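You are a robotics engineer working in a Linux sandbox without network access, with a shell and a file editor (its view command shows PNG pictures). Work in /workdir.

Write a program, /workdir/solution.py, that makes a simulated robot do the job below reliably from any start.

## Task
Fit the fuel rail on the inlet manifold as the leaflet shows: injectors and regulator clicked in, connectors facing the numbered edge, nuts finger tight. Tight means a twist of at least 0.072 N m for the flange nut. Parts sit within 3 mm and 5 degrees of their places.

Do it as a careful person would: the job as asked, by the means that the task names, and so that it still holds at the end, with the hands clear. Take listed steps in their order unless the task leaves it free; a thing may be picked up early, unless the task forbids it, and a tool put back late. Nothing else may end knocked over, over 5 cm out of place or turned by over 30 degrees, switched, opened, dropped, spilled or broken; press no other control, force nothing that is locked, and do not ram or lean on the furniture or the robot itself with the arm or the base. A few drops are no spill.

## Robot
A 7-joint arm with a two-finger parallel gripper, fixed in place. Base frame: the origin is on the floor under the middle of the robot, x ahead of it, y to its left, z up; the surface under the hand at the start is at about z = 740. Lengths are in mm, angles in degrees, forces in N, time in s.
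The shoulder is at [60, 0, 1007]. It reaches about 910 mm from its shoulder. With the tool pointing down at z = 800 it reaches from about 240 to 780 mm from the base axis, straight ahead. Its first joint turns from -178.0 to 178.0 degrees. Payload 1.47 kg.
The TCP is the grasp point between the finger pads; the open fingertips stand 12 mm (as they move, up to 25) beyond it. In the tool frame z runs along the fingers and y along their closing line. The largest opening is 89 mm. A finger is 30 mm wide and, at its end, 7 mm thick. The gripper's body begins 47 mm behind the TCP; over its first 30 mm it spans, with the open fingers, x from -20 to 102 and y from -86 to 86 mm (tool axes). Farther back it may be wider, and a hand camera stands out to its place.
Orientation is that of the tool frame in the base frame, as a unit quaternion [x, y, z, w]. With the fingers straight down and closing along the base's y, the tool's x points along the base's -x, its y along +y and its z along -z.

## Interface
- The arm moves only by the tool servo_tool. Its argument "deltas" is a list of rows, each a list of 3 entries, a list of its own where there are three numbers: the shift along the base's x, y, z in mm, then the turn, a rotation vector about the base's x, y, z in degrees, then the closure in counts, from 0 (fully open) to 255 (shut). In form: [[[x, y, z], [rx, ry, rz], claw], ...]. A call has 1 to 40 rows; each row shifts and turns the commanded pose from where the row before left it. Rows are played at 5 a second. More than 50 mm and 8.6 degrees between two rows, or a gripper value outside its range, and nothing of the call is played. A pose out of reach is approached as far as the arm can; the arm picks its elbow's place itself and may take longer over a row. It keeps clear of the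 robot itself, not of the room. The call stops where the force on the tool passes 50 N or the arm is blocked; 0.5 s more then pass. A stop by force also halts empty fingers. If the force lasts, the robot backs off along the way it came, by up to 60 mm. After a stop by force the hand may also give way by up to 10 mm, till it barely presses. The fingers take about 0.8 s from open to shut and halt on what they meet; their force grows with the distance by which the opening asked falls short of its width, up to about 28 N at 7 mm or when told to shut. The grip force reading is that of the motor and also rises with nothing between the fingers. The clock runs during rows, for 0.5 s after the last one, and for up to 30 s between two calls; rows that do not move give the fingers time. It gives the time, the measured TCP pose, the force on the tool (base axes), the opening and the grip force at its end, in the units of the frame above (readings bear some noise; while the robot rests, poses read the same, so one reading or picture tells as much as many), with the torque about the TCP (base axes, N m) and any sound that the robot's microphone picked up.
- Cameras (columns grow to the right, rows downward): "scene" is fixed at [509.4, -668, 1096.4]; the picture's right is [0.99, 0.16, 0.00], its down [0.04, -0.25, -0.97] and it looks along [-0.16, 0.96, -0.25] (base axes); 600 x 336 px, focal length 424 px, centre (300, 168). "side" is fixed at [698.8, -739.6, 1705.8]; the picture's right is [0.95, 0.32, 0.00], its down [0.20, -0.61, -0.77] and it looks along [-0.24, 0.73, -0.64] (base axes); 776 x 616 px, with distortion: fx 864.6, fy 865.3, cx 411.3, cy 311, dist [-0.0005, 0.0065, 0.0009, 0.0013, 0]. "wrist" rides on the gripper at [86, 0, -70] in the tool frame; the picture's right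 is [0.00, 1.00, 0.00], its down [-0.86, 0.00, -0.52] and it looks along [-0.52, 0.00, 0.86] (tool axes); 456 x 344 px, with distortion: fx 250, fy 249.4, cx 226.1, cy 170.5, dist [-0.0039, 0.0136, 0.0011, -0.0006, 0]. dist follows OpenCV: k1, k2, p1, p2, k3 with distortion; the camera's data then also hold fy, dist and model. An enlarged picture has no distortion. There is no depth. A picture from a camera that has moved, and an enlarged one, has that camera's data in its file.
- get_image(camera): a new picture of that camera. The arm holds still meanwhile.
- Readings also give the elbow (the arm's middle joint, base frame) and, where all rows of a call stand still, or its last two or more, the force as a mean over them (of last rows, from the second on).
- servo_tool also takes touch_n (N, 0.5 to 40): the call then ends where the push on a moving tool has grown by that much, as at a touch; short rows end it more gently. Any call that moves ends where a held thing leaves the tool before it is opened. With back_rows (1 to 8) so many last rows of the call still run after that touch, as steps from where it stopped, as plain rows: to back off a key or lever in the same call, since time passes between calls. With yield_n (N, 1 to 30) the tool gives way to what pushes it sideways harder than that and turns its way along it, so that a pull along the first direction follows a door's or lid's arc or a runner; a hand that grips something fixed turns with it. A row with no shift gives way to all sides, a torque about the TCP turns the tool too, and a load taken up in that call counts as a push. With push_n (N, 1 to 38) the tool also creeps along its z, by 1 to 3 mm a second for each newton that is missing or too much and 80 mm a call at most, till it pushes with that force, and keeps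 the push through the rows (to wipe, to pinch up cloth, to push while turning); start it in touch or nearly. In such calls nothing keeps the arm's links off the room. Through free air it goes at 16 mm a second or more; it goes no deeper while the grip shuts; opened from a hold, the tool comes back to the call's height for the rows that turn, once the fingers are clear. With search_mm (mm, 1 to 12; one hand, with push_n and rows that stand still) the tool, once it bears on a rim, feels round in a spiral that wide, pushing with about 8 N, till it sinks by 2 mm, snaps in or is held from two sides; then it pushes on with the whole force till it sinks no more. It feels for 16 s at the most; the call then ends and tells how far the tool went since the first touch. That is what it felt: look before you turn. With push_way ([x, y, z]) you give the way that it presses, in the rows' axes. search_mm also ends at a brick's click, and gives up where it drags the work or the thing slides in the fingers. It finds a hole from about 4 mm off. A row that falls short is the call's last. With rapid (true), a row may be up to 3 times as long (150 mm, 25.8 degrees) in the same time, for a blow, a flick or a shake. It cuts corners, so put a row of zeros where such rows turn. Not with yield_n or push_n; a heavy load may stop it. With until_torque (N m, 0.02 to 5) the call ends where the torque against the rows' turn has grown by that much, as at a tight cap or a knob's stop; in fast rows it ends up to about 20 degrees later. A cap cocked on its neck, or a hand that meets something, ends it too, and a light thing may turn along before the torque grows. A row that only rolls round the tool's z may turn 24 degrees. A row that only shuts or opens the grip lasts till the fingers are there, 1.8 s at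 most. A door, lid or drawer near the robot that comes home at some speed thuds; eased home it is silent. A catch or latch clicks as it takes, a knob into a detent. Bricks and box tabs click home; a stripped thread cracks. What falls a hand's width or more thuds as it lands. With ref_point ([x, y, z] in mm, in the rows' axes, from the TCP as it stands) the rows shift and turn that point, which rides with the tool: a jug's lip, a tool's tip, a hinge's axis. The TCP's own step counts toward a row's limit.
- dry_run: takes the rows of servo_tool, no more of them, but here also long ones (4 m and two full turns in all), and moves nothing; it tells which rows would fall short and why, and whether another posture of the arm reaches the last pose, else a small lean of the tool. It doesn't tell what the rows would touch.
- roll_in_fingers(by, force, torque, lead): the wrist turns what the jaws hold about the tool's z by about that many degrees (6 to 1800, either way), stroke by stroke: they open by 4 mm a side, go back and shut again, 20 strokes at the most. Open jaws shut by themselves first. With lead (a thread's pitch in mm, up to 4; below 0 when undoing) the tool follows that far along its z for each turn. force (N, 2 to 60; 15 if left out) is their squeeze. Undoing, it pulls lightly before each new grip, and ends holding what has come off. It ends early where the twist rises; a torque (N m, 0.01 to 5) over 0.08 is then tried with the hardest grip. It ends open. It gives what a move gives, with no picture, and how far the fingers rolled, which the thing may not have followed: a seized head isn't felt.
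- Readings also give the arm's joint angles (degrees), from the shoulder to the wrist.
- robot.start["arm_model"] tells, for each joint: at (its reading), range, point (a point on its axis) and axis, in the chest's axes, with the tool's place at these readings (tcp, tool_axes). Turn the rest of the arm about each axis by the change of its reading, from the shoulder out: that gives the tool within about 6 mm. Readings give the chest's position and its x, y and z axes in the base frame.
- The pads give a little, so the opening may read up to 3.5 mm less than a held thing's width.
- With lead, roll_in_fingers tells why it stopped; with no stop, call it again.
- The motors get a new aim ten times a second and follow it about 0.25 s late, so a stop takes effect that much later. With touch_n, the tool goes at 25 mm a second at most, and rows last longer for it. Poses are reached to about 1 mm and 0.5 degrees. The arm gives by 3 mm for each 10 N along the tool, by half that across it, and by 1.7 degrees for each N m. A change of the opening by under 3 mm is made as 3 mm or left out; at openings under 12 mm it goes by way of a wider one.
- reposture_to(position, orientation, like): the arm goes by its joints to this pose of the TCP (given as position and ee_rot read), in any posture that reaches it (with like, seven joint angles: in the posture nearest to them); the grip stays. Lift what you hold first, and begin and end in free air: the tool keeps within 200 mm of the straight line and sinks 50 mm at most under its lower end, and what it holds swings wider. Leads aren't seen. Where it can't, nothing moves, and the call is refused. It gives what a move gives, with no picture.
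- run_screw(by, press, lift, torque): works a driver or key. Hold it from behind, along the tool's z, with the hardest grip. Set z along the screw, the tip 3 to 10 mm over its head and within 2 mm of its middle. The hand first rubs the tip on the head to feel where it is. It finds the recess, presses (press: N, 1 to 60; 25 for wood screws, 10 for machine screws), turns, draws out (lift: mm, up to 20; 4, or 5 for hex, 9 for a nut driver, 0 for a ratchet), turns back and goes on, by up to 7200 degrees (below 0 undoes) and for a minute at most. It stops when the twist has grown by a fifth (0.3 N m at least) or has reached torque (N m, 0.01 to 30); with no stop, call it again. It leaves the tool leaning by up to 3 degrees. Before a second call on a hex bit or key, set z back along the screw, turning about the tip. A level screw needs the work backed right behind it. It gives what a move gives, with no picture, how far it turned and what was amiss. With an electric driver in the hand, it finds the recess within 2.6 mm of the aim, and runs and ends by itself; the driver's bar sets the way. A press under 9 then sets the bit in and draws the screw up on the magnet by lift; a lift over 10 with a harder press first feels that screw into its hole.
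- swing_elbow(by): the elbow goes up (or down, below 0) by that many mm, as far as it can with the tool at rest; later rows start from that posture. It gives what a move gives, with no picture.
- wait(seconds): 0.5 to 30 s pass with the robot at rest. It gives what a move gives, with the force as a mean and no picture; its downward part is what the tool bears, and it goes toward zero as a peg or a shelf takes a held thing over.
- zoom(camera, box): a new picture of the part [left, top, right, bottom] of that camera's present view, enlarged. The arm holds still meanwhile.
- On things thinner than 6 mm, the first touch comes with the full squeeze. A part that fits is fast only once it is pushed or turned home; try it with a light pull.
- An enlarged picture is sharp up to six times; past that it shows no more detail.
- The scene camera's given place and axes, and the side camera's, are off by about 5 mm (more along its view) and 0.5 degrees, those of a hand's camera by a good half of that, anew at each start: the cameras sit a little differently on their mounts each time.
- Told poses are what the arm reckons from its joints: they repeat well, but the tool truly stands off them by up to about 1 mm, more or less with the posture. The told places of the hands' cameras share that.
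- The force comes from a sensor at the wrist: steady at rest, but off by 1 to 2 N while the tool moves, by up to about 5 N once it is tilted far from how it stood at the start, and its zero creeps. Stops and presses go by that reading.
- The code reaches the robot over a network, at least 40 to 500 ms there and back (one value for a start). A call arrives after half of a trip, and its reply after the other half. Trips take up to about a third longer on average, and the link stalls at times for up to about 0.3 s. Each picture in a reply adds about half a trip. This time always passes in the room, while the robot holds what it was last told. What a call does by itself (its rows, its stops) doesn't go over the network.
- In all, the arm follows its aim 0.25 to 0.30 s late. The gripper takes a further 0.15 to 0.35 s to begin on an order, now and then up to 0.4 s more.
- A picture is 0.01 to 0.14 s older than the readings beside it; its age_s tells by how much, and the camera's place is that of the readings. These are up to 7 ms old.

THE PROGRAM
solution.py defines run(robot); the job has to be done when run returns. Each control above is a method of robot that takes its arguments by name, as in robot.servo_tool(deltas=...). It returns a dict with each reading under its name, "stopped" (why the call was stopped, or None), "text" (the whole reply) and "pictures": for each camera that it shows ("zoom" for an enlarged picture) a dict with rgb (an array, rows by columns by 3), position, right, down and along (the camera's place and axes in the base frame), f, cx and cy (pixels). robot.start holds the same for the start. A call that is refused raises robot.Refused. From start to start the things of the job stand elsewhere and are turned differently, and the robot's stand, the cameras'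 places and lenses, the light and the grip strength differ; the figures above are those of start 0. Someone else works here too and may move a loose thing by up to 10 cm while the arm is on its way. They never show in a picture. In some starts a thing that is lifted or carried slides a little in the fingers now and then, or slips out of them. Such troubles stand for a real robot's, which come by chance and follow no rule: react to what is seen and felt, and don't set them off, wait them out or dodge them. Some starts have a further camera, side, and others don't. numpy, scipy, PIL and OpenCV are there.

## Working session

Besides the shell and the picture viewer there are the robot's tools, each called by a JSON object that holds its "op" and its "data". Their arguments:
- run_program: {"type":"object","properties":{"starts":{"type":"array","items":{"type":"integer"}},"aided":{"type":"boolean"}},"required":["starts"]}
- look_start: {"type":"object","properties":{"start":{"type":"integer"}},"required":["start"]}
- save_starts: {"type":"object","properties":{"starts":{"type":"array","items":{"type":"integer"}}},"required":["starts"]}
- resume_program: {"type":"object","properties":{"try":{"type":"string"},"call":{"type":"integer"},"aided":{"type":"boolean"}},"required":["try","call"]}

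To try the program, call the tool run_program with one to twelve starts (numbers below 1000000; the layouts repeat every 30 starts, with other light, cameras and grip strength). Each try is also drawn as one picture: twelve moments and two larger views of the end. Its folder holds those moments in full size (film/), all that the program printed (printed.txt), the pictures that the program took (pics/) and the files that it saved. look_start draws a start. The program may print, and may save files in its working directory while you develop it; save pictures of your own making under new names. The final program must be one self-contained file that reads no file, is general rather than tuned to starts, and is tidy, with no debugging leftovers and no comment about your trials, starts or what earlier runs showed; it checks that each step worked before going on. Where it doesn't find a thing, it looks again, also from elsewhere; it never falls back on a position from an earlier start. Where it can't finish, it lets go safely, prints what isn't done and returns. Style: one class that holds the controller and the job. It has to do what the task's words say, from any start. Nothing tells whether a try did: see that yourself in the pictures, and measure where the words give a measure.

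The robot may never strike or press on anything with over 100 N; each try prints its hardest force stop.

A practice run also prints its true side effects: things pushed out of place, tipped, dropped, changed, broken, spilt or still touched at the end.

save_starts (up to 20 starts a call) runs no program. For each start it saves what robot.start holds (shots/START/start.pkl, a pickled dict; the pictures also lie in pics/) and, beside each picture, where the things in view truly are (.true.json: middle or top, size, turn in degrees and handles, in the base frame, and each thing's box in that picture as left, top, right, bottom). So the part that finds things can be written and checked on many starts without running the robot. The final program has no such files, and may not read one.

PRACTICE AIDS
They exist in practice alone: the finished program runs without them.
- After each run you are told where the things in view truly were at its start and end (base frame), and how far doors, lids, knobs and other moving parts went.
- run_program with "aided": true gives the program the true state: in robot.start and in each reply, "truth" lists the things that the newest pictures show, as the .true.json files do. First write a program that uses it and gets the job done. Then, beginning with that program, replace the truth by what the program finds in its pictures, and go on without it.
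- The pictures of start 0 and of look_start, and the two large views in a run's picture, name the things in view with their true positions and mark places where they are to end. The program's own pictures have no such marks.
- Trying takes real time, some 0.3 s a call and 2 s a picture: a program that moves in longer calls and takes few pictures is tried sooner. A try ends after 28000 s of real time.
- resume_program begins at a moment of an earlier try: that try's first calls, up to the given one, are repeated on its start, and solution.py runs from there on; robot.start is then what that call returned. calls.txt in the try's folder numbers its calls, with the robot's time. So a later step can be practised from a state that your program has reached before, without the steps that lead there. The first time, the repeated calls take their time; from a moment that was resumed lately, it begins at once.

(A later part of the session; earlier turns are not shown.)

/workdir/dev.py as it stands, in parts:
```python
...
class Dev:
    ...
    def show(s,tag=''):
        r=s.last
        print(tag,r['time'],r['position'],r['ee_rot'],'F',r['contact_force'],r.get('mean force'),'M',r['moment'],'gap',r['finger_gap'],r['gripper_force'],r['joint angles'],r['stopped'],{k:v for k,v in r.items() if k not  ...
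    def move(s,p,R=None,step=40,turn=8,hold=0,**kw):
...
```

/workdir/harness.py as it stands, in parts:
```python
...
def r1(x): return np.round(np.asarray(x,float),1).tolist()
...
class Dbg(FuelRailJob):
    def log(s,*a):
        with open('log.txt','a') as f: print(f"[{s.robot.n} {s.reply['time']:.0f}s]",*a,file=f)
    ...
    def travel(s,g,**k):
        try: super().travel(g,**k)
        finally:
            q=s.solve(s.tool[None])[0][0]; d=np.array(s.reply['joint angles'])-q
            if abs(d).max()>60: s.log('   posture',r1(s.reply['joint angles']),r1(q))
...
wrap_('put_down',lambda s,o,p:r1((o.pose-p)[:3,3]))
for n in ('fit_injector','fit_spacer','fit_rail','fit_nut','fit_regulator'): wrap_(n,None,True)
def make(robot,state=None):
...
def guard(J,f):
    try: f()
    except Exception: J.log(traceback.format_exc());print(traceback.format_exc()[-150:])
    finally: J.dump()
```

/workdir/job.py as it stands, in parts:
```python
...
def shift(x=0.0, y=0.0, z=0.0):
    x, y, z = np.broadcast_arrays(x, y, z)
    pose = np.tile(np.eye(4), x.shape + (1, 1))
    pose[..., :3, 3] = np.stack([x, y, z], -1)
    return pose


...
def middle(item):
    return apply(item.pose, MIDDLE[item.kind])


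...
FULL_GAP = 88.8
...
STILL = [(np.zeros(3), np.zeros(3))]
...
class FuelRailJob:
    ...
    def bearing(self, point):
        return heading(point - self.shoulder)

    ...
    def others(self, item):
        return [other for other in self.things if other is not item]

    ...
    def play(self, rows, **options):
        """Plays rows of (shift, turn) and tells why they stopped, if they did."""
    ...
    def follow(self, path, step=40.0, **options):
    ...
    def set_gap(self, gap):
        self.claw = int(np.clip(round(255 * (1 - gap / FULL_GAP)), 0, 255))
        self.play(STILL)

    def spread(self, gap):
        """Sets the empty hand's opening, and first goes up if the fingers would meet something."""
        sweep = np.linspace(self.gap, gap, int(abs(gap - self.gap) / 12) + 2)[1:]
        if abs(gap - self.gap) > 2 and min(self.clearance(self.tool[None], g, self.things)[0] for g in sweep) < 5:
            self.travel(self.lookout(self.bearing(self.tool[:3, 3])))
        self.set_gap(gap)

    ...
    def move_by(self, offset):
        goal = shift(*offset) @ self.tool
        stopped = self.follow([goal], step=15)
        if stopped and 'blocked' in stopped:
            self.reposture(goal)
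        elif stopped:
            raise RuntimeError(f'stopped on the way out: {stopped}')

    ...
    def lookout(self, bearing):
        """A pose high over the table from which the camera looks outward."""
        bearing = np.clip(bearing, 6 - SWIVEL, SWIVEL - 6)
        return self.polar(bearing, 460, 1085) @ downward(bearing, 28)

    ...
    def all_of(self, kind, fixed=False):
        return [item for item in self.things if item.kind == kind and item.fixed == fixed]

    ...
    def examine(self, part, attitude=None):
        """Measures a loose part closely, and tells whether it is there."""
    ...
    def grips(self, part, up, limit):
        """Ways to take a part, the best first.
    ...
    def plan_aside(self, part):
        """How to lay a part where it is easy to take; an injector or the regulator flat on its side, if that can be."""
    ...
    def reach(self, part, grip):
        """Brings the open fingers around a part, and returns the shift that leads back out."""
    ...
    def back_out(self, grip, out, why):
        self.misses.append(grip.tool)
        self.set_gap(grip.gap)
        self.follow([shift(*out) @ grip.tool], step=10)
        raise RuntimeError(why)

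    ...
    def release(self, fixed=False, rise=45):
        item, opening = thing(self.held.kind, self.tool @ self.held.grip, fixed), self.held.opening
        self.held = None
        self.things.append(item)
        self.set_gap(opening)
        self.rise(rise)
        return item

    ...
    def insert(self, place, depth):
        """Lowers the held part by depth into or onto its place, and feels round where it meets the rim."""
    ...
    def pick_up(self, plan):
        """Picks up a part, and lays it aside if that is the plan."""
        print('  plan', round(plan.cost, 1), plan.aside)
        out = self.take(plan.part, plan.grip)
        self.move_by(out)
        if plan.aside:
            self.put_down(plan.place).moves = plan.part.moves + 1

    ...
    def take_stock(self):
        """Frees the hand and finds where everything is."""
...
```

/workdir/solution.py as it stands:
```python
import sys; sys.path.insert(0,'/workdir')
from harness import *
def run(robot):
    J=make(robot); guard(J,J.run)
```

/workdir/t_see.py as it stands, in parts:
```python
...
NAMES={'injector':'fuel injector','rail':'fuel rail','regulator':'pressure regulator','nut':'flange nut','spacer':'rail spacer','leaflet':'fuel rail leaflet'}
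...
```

View /workdir/runs/027_start89/film.png

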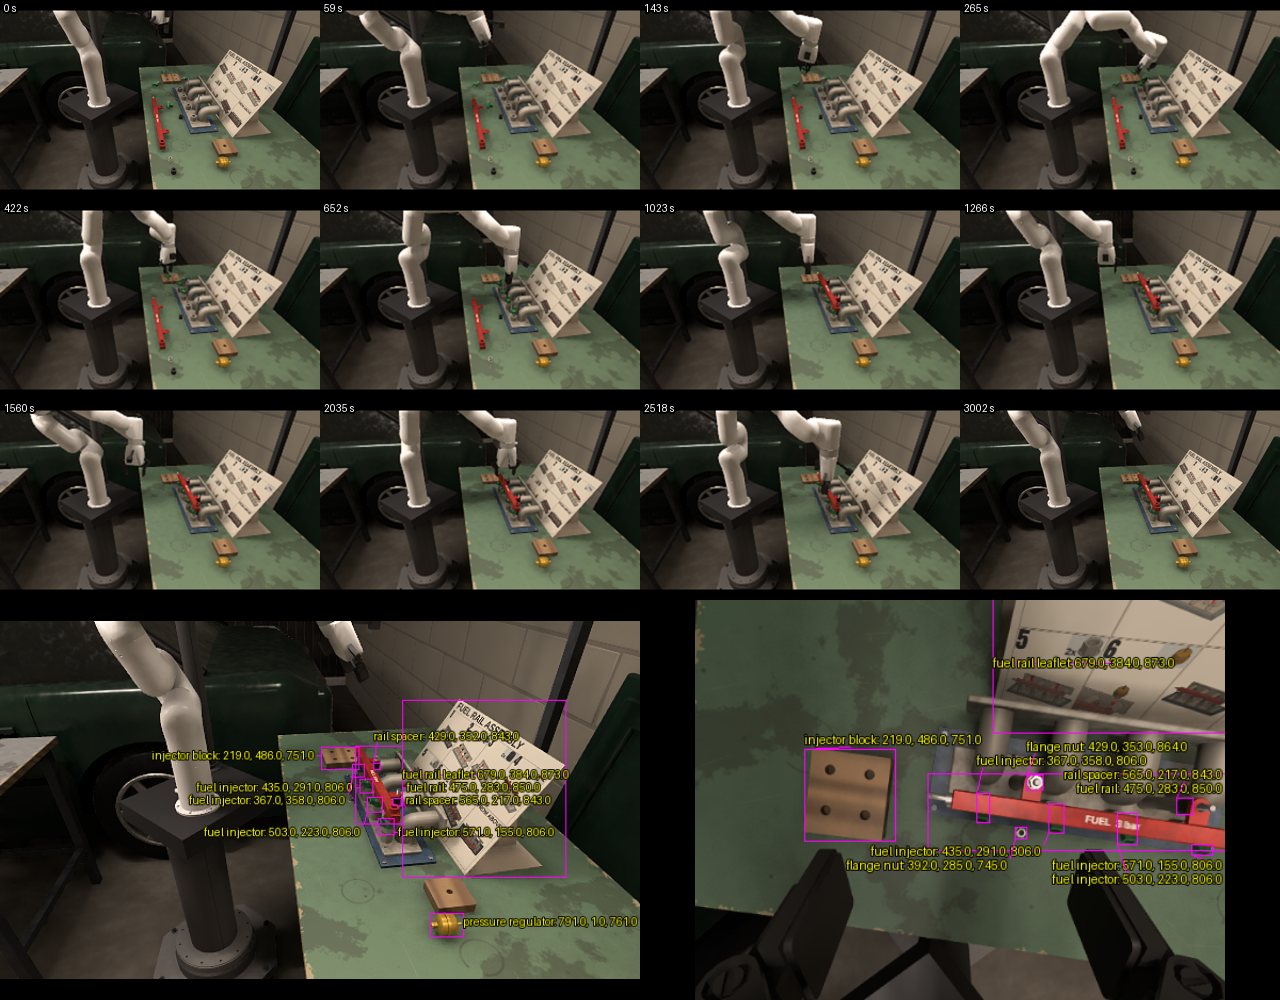

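```bash
cd /workdir; cat > dev_slip.py <<'EOF'
import sys; sys.path.insert(0,'/workdir')
from harness import *
def run(robot):
    J=make(robot)
    def truth():
        T=[]
        for c in('scene','wrist'):
            t=J.robot.get_image(camera=c)['truth'];T+=t['things'] if isinstance(t,dict) else t
        return T
    def go():
        J.take_stock();n=0;t0=time.time();res=[]
        while time.time()-t0<1900:
            kind=('injector','regulator')[n%2];n+=1
            try:
                J.tries=0;part=min(J.all_of(kind),key=lambda p:p.doubt+abs(norm((middle(p)-J.shoulder)[:2])-480)/50);J.spread(FULL_GAP)
                if not J.examine(part): raise RuntimeError('gone')
                good=lambda:[g for g in J.grips(part,part.pose[:3,2],61) if g.width in(37.4,42)] if abs(part.pose[2,2])<.3 else []
                G=good()
                if not G or G[0].cost>22:
                    J.pick_up(J.plan_aside(part));part=J.things[-1];J.spread(FULL_GAP);J.examine(part);G=good()
                    if not G: continue
                g=G[0];home=part.pose
                for k in range(5):
                    soft=np.random.rand()<.5
                    out=J.reach(part,g);J.set_gap(g.width-3.2 if soft else 0);gap=J.gap;F=J.reply['gripper_force']
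                    if abs(J.gap-g.width)>2: J.back_out(g,out,'miss')
                    J.held=Record(kind=kind,grip=inv(J.tool)@part.pose,home=home,width=J.gap,opening=g.gap,firm=True);J.things=J.others(part)
                    try:
                        J.move_by(out);J.follow([shift(z=100)@g.tool],step=30);J.play(STILL*8);J.follow([shift(z=45)@g.tool],step=30)
                    except RuntimeError as e:
                        p=J.tool[:3,3].copy();gp=J.gap;J.play(STILL*10);J.held=None;J.set_gap(FULL_GAP);J.travel(J.lookout(J.bearing(p)))
                        known=[middle(t) for t in J.things if t.kind==kind]
                        T=[t for t in truth() if t['name']==NAMES[kind] and all(norm(t['centre']-c)>15 for c in known)]
                        J.log('SLIP',kind,'soft',soft,'F',F,'h',round(p[2]-740),'gap',gp,'z',r1(g.tool[:3,2]),'d',[r1(t['centre']-p)+[round(norm((t['centre']-p)[:2]))] for t in T[:1]]);raise
                    J.log('ok',kind,soft,gap,F)
                    J.follow([shift(z=-3)@g.tool],step=4,touch_n=3);part=J.release()
            except Exception as e:
                J.log('exc',repr(e)[:80])
                try: J.take_stock()
                except Exception: pass
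    guard(J,go)
EOF
cp dev_slip.py solution.py
```

```text
(no output)
```

{"op": "run_program", "data": {"starts": [79,88,60,68], "aided": true}}

```text
start 79: the program ran to its end; ended at 3700 s after 2004 calls; force stops 0; side effects: injector on the floor; regulator on the floor; picture: runs/028_start79/film.png
truly, at the start (base frame, mm): fuel rail middle [396.0, 230.0, 762.0], turned 145.0 degrees; rail spacer middle [625.0, 23.0, 750.0], turned 154.0 degrees; rail spacer middle [628.0, 148.0, 750.0], turned -146.0 degrees; fuel injector middle [77.0, 523.0, 750.0], turned -90.0 degrees; fuel injector middle [91.0, 665.0, 750.0], turned 118.0 degrees; fuel injector middle [109.0, 430.0, 750.0], turned -65.0 degrees; fuel injector middle [228.0, 503.0, 750.0], turned 65.0 degrees; pressure regulator middle [739.0, 311.0, 761.0], turned -44.0 degrees; flange nut middle [658.0, 214.0, 745.0], turned -103.0 degrees; flange nut middle [606.0, 406.0, 745.0], turned -69.0 degrees; injector block middle [193.0, 587.0, 751.0], turned -19.0 degrees
truly, at the end (base frame, mm): fuel rail middle [396.0, 230.0, 762.0], turned 145.0 degrees; rail spacer middle [625.0, 23.0, 750.0], turned 154.0 degrees; rail spacer middle [628.0, 148.0, 750.0], turned -146.0 degrees; fuel injector middle [14.0, -523.0, 10.0], turned -110.0 degrees; fuel injector middle [91.0, 665.0, 750.0], turned 118.0 degrees; fuel injector middle [179.0, 475.0, 750.0], turned -86.0 degrees; fuel injector middle [663.0, -110.0, 750.0], turned -150.0 degrees; pressure regulator middle [405.0, -427.0, 20.0], turned -1.0 degrees; flange nut middle [658.0, 214.0, 745.0], turned -103.0 degrees; flange nut middle [606.0, 406.0, 745.0], turned -69.0 degrees; injector block middle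 [193.0, 587.0, 751.0], turned -19.0 degrees; fuel rail leaflet middle [589.0, 621.0, 873.0], turned -44.0 degrees
real 1977 calls 2004 pics 246 cpu 365

start 88: the program ran to its end; ended at 4017 s after 2076 calls; force stops 0; side effects: none; picture: runs/028_start88/film.png
truly, at the start (base frame, mm): fuel rail middle [259.0, 254.0, 762.0], turned -39.0 degrees; rail spacer middle [806.0, 61.0, 750.0], turned 45.0 degrees; rail spacer middle [676.0, 374.0, 750.0], turned 106.0 degrees; fuel injector middle [60.0, 665.0, 750.0], turned 156.0 degrees; fuel injector middle [200.0, 766.0, 750.0], turned -162.0 degrees; fuel injector middle [91.0, 593.0, 750.0], turned -84.0 degrees; fuel injector middle [214.0, 446.0, 751.0], turned -160.0 degrees; pressure regulator middle [536.0, 29.0, 761.0], turned -13.0 degrees; flange nut middle [585.0, -22.0, 745.0], turned -173.0 degrees; flange nut middle [619.0, 42.0, 745.0], turned 128.0 degrees; regulator block middle [693.0, 155.0, 751.0], turned -45.0 degrees
truly, at the end (base frame, mm): fuel rail middle [259.0, 254.0, 762.0], turned -39.0 degrees; rail spacer middle [806.0, 61.0, 750.0], turned 45.0 degrees; rail spacer middle [676.0, 374.0, 750.0], turned 106.0 degrees; fuel injector middle [60.0, 665.0, 750.0], turned 156.0 degrees; fuel injector middle [200.0, 766.0, 750.0], turned -162.0 degrees; fuel injector middle [91.0, 593.0, 750.0], turned -84.0 degrees; fuel injector middle [188.0, 426.0, 750.0], turned -66.0 degrees; pressure regulator middle [689.0, -22.0, 760.0], turned 87.0 degrees; flange nut middle [585.0, -22.0, 745.0], turned -173.0 degrees; flange nut middle [619.0, 42.0, 745.0], turned 128.0 degrees; regulator block middle [693.0, 155.0, 751.0], turned -45.0 degrees
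real 1987 calls 2076 pics 154 cpu 221

start 60: the program ran to its end; ended at 3938 s after 2046 calls; force stops 0; side effects: none; picture: runs/028_start60/film.png
truly, at the start (base frame, mm): fuel rail middle [358.0, 240.0, 762.0], turned -44.0 degrees; rail spacer middle [602.0, -80.0, 750.0], turned 108.0 degrees; rail spacer middle [595.0, 184.0, 750.0], turned 80.0 degrees; fuel injector middle [135.0, 405.0, 750.0], turned 24.0 degrees; fuel injector middle [214.0, 390.0, 750.0], turned 38.0 degrees; fuel injector middle [249.0, 525.0, 751.0], turned 129.0 degrees; fuel injector middle [106.0, 658.0, 750.0], turned -137.0 degrees; pressure regulator middle [499.0, 1.0, 761.0], turned 43.0 degrees; flange nut middle [205.0, 299.0, 745.0], turned -171.0 degrees; flange nut middle [526.0, 84.0, 745.0], turned -58.0 degrees; fuel rail leaflet middle [585.0, 484.0, 873.0], turned -42.0 degrees
truly, at the end (base frame, mm): fuel rail middle [358.0, 240.0, 762.0], turned -44.0 degrees; rail spacer middle [602.0, -80.0, 750.0], turned 108.0 degrees; rail spacer middle [592.0, 189.0, 750.0], turned 80.0 degrees; fuel injector middle [114.0, 357.0, 750.0], turned -149.0 degrees; fuel injector middle [585.0, -29.0, 750.0], turned -34.0 degrees; fuel injector middle [678.0, -111.0, 750.0], turned -33.0 degrees; fuel injector middle [106.0, 658.0, 750.0], turned -137.0 degrees; pressure regulator middle [685.0, 19.0, 760.0], turned 30.0 degrees; flange nut middle [205.0, 299.0, 745.0], turned -171.0 degrees; flange nut middle [526.0, 84.0, 745.0], turned -58.0 degrees; regulator block middle [693.0, 156.0, 751.0], turned -46.0 degrees
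real 1964 calls 2046 pics 180 cpu 266

start 68: the program ran to its end; ended at 4284 s after 2032 calls; force stops 0; side effects: none; picture: runs/028_start68/film.png
truly, at the start (base frame, mm): fuel rail middle [441.0, -186.0, 762.0], turned -90.0 degrees; rail spacer middle [519.0, -101.0, 750.0], turned 152.0 degrees; rail spacer middle [701.0, -408.0, 750.0], turned -61.0 degrees; fuel injector middle [668.0, 119.0, 750.0], turned -49.0 degrees; fuel injector middle [506.0, -26.0, 750.0], turned -3.0 degrees; fuel injector middle [348.0, -15.0, 750.0], turned 144.0 degrees; fuel injector middle [685.0, 200.0, 750.0], turned 47.0 degrees; pressure regulator middle [499.0, -625.0, 761.0], turned 121.0 degrees; flange nut middle [545.0, -491.0, 745.0], turned 64.0 degrees; flange nut middle [379.0, -364.0, 745.0], turned -172.0 degrees; injector block middle [550.0, 140.0, 751.0], turned -90.0 degrees
truly, at the end (base frame, mm): fuel rail middle [441.0, -186.0, 762.0], turned -90.0 degrees; rail spacer middle [519.0, -101.0, 750.0], turned 152.0 degrees; rail spacer middle [701.0, -408.0, 750.0], turned -61.0 degrees; fuel injector middle [668.0, 119.0, 750.0], turned -49.0 degrees; fuel injector middle [540.0, 331.0, 750.0], turned 54.0 degrees; fuel injector middle [348.0, -15.0, 750.0], turned 144.0 degrees; fuel injector middle [685.0, 200.0, 750.0], turned 47.0 degrees; pressure regulator middle [384.0, -403.0, 760.0], turned -65.0 degrees; flange nut middle [545.0, -491.0, 745.0], turned 64.0 degrees; flange nut middle [379.0, -364.0, 745.0], turned -172.0 degrees; injector block middle [550.0, 140.0, 751.0], turned -90.0 degrees
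real 2041 calls 2032 pics 155 cpu 226
```

```bash
cd /workdir; for f in runs/028_*/log.txt; do echo $f $(grep -c '] ok' $f) $(grep -c '] exc' $f); grep SLIP $f | cut -c1-140; done; grep -h '] ok' runs/028_*/log.txt | cut -d' ' -f4- | sort | awk 'NR%12==0'
```

```text
runs/028_start60/log.txt 107 12
[71 172s] SLIP injector soft True F 17.9 h 70 gap 33.6 z [0.4, -0.7, -0.5] d [[19.0, -11.8, -59.5, 22]]
[411 834s] SLIP regulator soft True F 17.5 h 132 gap 38.4 z [-0.5, -0.5, -0.7] d [[5.8, -42.0, -111.9, 42]]
[463 942s] SLIP injector soft False F 25.6 h 74 gap 26.0 z [0.5, -0.0, -0.9] d [[-8.5, -47.9, -64.1, 49]]
[613 1232s] SLIP injector soft True F 17.5 h 71 gap 33.6 z [0.5, -0.6, -0.6] d [[29.5, 0.0, -61.2, 30]]
[809 1598s] SLIP regulator soft False F 25.2 h 136 gap 38.9 z [0.2, -0.7, -0.7] d [[-57.0, -19.4, -115.6, 60]]
[889 1745s] SLIP injector soft True F 17.4 h 76 gap 34.5 z [0.4, -0.6, -0.7] d [[36.6, 13.8, -65.7, 39]]
[1421 2761s] SLIP injector soft False F 26.0 h 132 gap 0.0 z [0.4, -0.3, -0.9] d [[-63.7, 119.9, -122.0, 136]]
[1769 3432s] SLIP regulator soft True F 17.4 h 135 gap 38.9 z [0.3, -0.6, -0.7] d [[-16.4, -46.2, -111.1, 49]]
[1854 3590s] SLIP injector soft True F 17.2 h 127 gap 33.6 z [-0.0, 0.8, -0.5] d [[-47.2, -23.6, -117.2, 53]]
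[2024 3904s] SLIP injector soft True F 18.1 h 73 gap 34.5 z [0.4, 0.6, -0.7] d [[9.5, 0.8, -62.9, 10]]
runs/028_start68/log.txt 113 10
[124 255s] SLIP regulator soft True F 16.2 h 79 gap 38.8 z [0.3, -0.4, -0.9] d [[-37.1, -10.2, -58.6, 38]]
[321 662s] SLIP injector soft False F 27.7 h 72 gap 26.0 z [-0.4, 0.7, -0.6] d [[-0.8, 14.0, -62.4, 14]]
[891 1895s] SLIP injector soft True F 18.3 h 129 gap 34.0 z [-0.4, 0.7, -0.6] d [[51.5, 23.5, -119.2, 57]]
[1000 2127s] SLIP injector soft False F 27.9 h 71 gap 20.0 z [-0.6, 0.2, -0.7] d [[-2.4, 9.2, -61.2, 10]]
[1052 2251s] SLIP regulator soft False F 27.0 h 78 gap 28.4 z [-0.3, -0.7, -0.6] d [[-12.0, -11.9, -57.7, 17]]
[1331 2814s] SLIP regulator soft True F 18.1 h 76 gap 37.9 z [-0.4, -0.8, -0.5] d [[0.0, -4.4, -55.8, 4]]
[1370 2893s] SLIP injector soft True F 18.3 h 74 gap 33.6 z [-0.5, 0.1, -0.9] d [[-17.8, -6.7, -63.8, 19]]
[1740 3649s] SLIP regulator soft True F 18.0 h 135 gap 37.9 z [-0.4, -0.7, -0.6] d [[14.1, 21.5, -114.7, 26]]
runs/028_start79/log.txt 95 24
[352 673s] SLIP injector soft True F 17.5 h 73 gap 34.4 z [0.7, 0.0, -0.7] d [[3.3, -7.8, -62.9, 8]]
[419 806s] SLIP regulator soft True F 17.0 h 134 gap 39.1 z [0.4, -0.7, -0.6] d [[-259.9, -323.8, -854.0, 415]]
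[1452 2720s] SLIP injector soft False F 26.0 h 127 gap 0.0 z [-0.3, 0.8, -0.5] d [[-525.7, -578.0, -856.7, 781]]
[1644 3062s] SLIP injector soft True F 18.6 h 73 gap 34.4 z [0.7, 0.1, -0.7] d [[-143.0, -907.4, -802.9, 919]]
[1899 3518s] SLIP injector soft False F 26.0 h 130 gap 0.0 z [0.7, 0.0, -0.7] d [[-161.5, -956.3, -860.5, 970]]
runs/028_start88/log.txt 121 10
[118 230s] SLIP regulator soft False F 27.6 h 74 gap 16.0 z [-0.6, 0.2, -0.7] d [[-5.6, 1.6, -54.5, 6]]
[490 963s] SLIP regulator soft True F 17.8 h 134 gap 38.4 z [-0.1, -0.8, -0.5] d [[-68.0, -79.3, -113.8, 104]]
[566 1098s] SLIP injector soft True F 17.8 h 76 gap 33.2 z [-0.0, -0.7, -0.7] d [[-20.9, -39.0, -66.5, 44]]
[1338 2563s] SLIP regulator soft True F 18.4 h 60 gap 37.6 z [0.2, -0.7, -0.6] d [[4.6, -21.8, -40.1, 22]]
[1540 2965s] SLIP regulator soft False F 28.0 h 134 gap 0.0 z [0.4, 0.7, -0.5] d [[29.8, 114.3, -113.2, 118]]
[1740 3360s] SLIP injector soft False F 28.1 h 72 gap 0.0 z [0.5, 0.2, -0.9] d [[-4.4, 4.3, -62.0, 6]]
[1805 3497s] SLIP regulator soft False F 27.7 h 75 gap 28.0 z [0.5, -0.7, -0.5] d [[-8.4, -17.3, -53.6, 19]]
[1956 3786s] SLIP regulator soft False F 28.1 h 74 gap 30.4 z [0.5, -0.7, -0.5] d [[6.2, -1.1, -54.3, 6]]
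injector False 37.2 27.4
injector False 37.2 28.0
injector False 37.3 25.4
injector False 37.5 25.4
injector False 37.5 25.6
injector False 37.5 25.7
injector False 37.5 26.0
injector False 37.5 26.3
injector False 37.6 27.5
injector False 37.6 28.3
injector False 37.7 27.7
injector False 37.9 28.2
injector True 37.2 17.9
injector True 37.2 18.2
injector True 37.3 17.9
injector True 37.5 17.3
injector True 37.5 17.5
injector True 37.5 17.7
injector True 37.5 18.0
injector True 37.6 17.6
injector True 37.6 18.1
injector True 37.7 18.0
injector True 37.9 18.2
regulator False 40.7 27.4
regulator False 40.8 27.5
regulator False 40.8 28.2
regulator False 41.2 26.6
regulator False 41.6 27.9
regulator True 40.7 15.8
regulator True 40.7 17.7
regulator True 40.7 18.8
regulator True 40.8 18.7
regulator True 41.2 17.5
regulator True 41.6 17.5
regulator True 41.6 18.0
regulator True 42.1 17.6
```

```bash
cd /workdir; ls; wc -l job.py
```

```text
__pycache__
ba.py
c1.py
c2.py
cam.py
dev.py
dev_full.py
dev_mess.py
dev_mess2.py
dev_res.py
dev_slip.py
ed.py
g1.py
g2.py
g3.py
g4.py
harness.py
job.py
job_v1.py
job_v2.py
job_v3.py
job_v4.py
job_v5.py
kin.py
lay.py
lg.sh
m1.py
mont.py
pics
runs
sh.py
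shots
solution.py
start0
t_a.py
t_b.py
t_cls.py
t_dim.py
t_edge.py
t_edge_data.py
t_fit.py
t_fit2.py
t_fit2x.py
t_fit3.py
t_ih.py
t_ih2.py
t_ih3.py
t_mess.py
t_mess2.py
t_mess3.py
t_mess4.py
t_mess5.py
t_mess6.py
t_pl.py
t_pl2.py
t_reg.py
t_reg_data.py
t_scan.py
t_see.py
t_sh.py
t_slip.py
t_slip2.py
t_sm.py
t_sm2.py
t_sp.py
t_sp_data.py
t_st.py
t_sv.py
t_tilt.py
t_tilt2.py
t_tiny.py
t_tn.py
t_top.py
t_tr.py
t_ver.py
t_ver2.py
t_ver3.py
v
vw.py
1673 job.py
```

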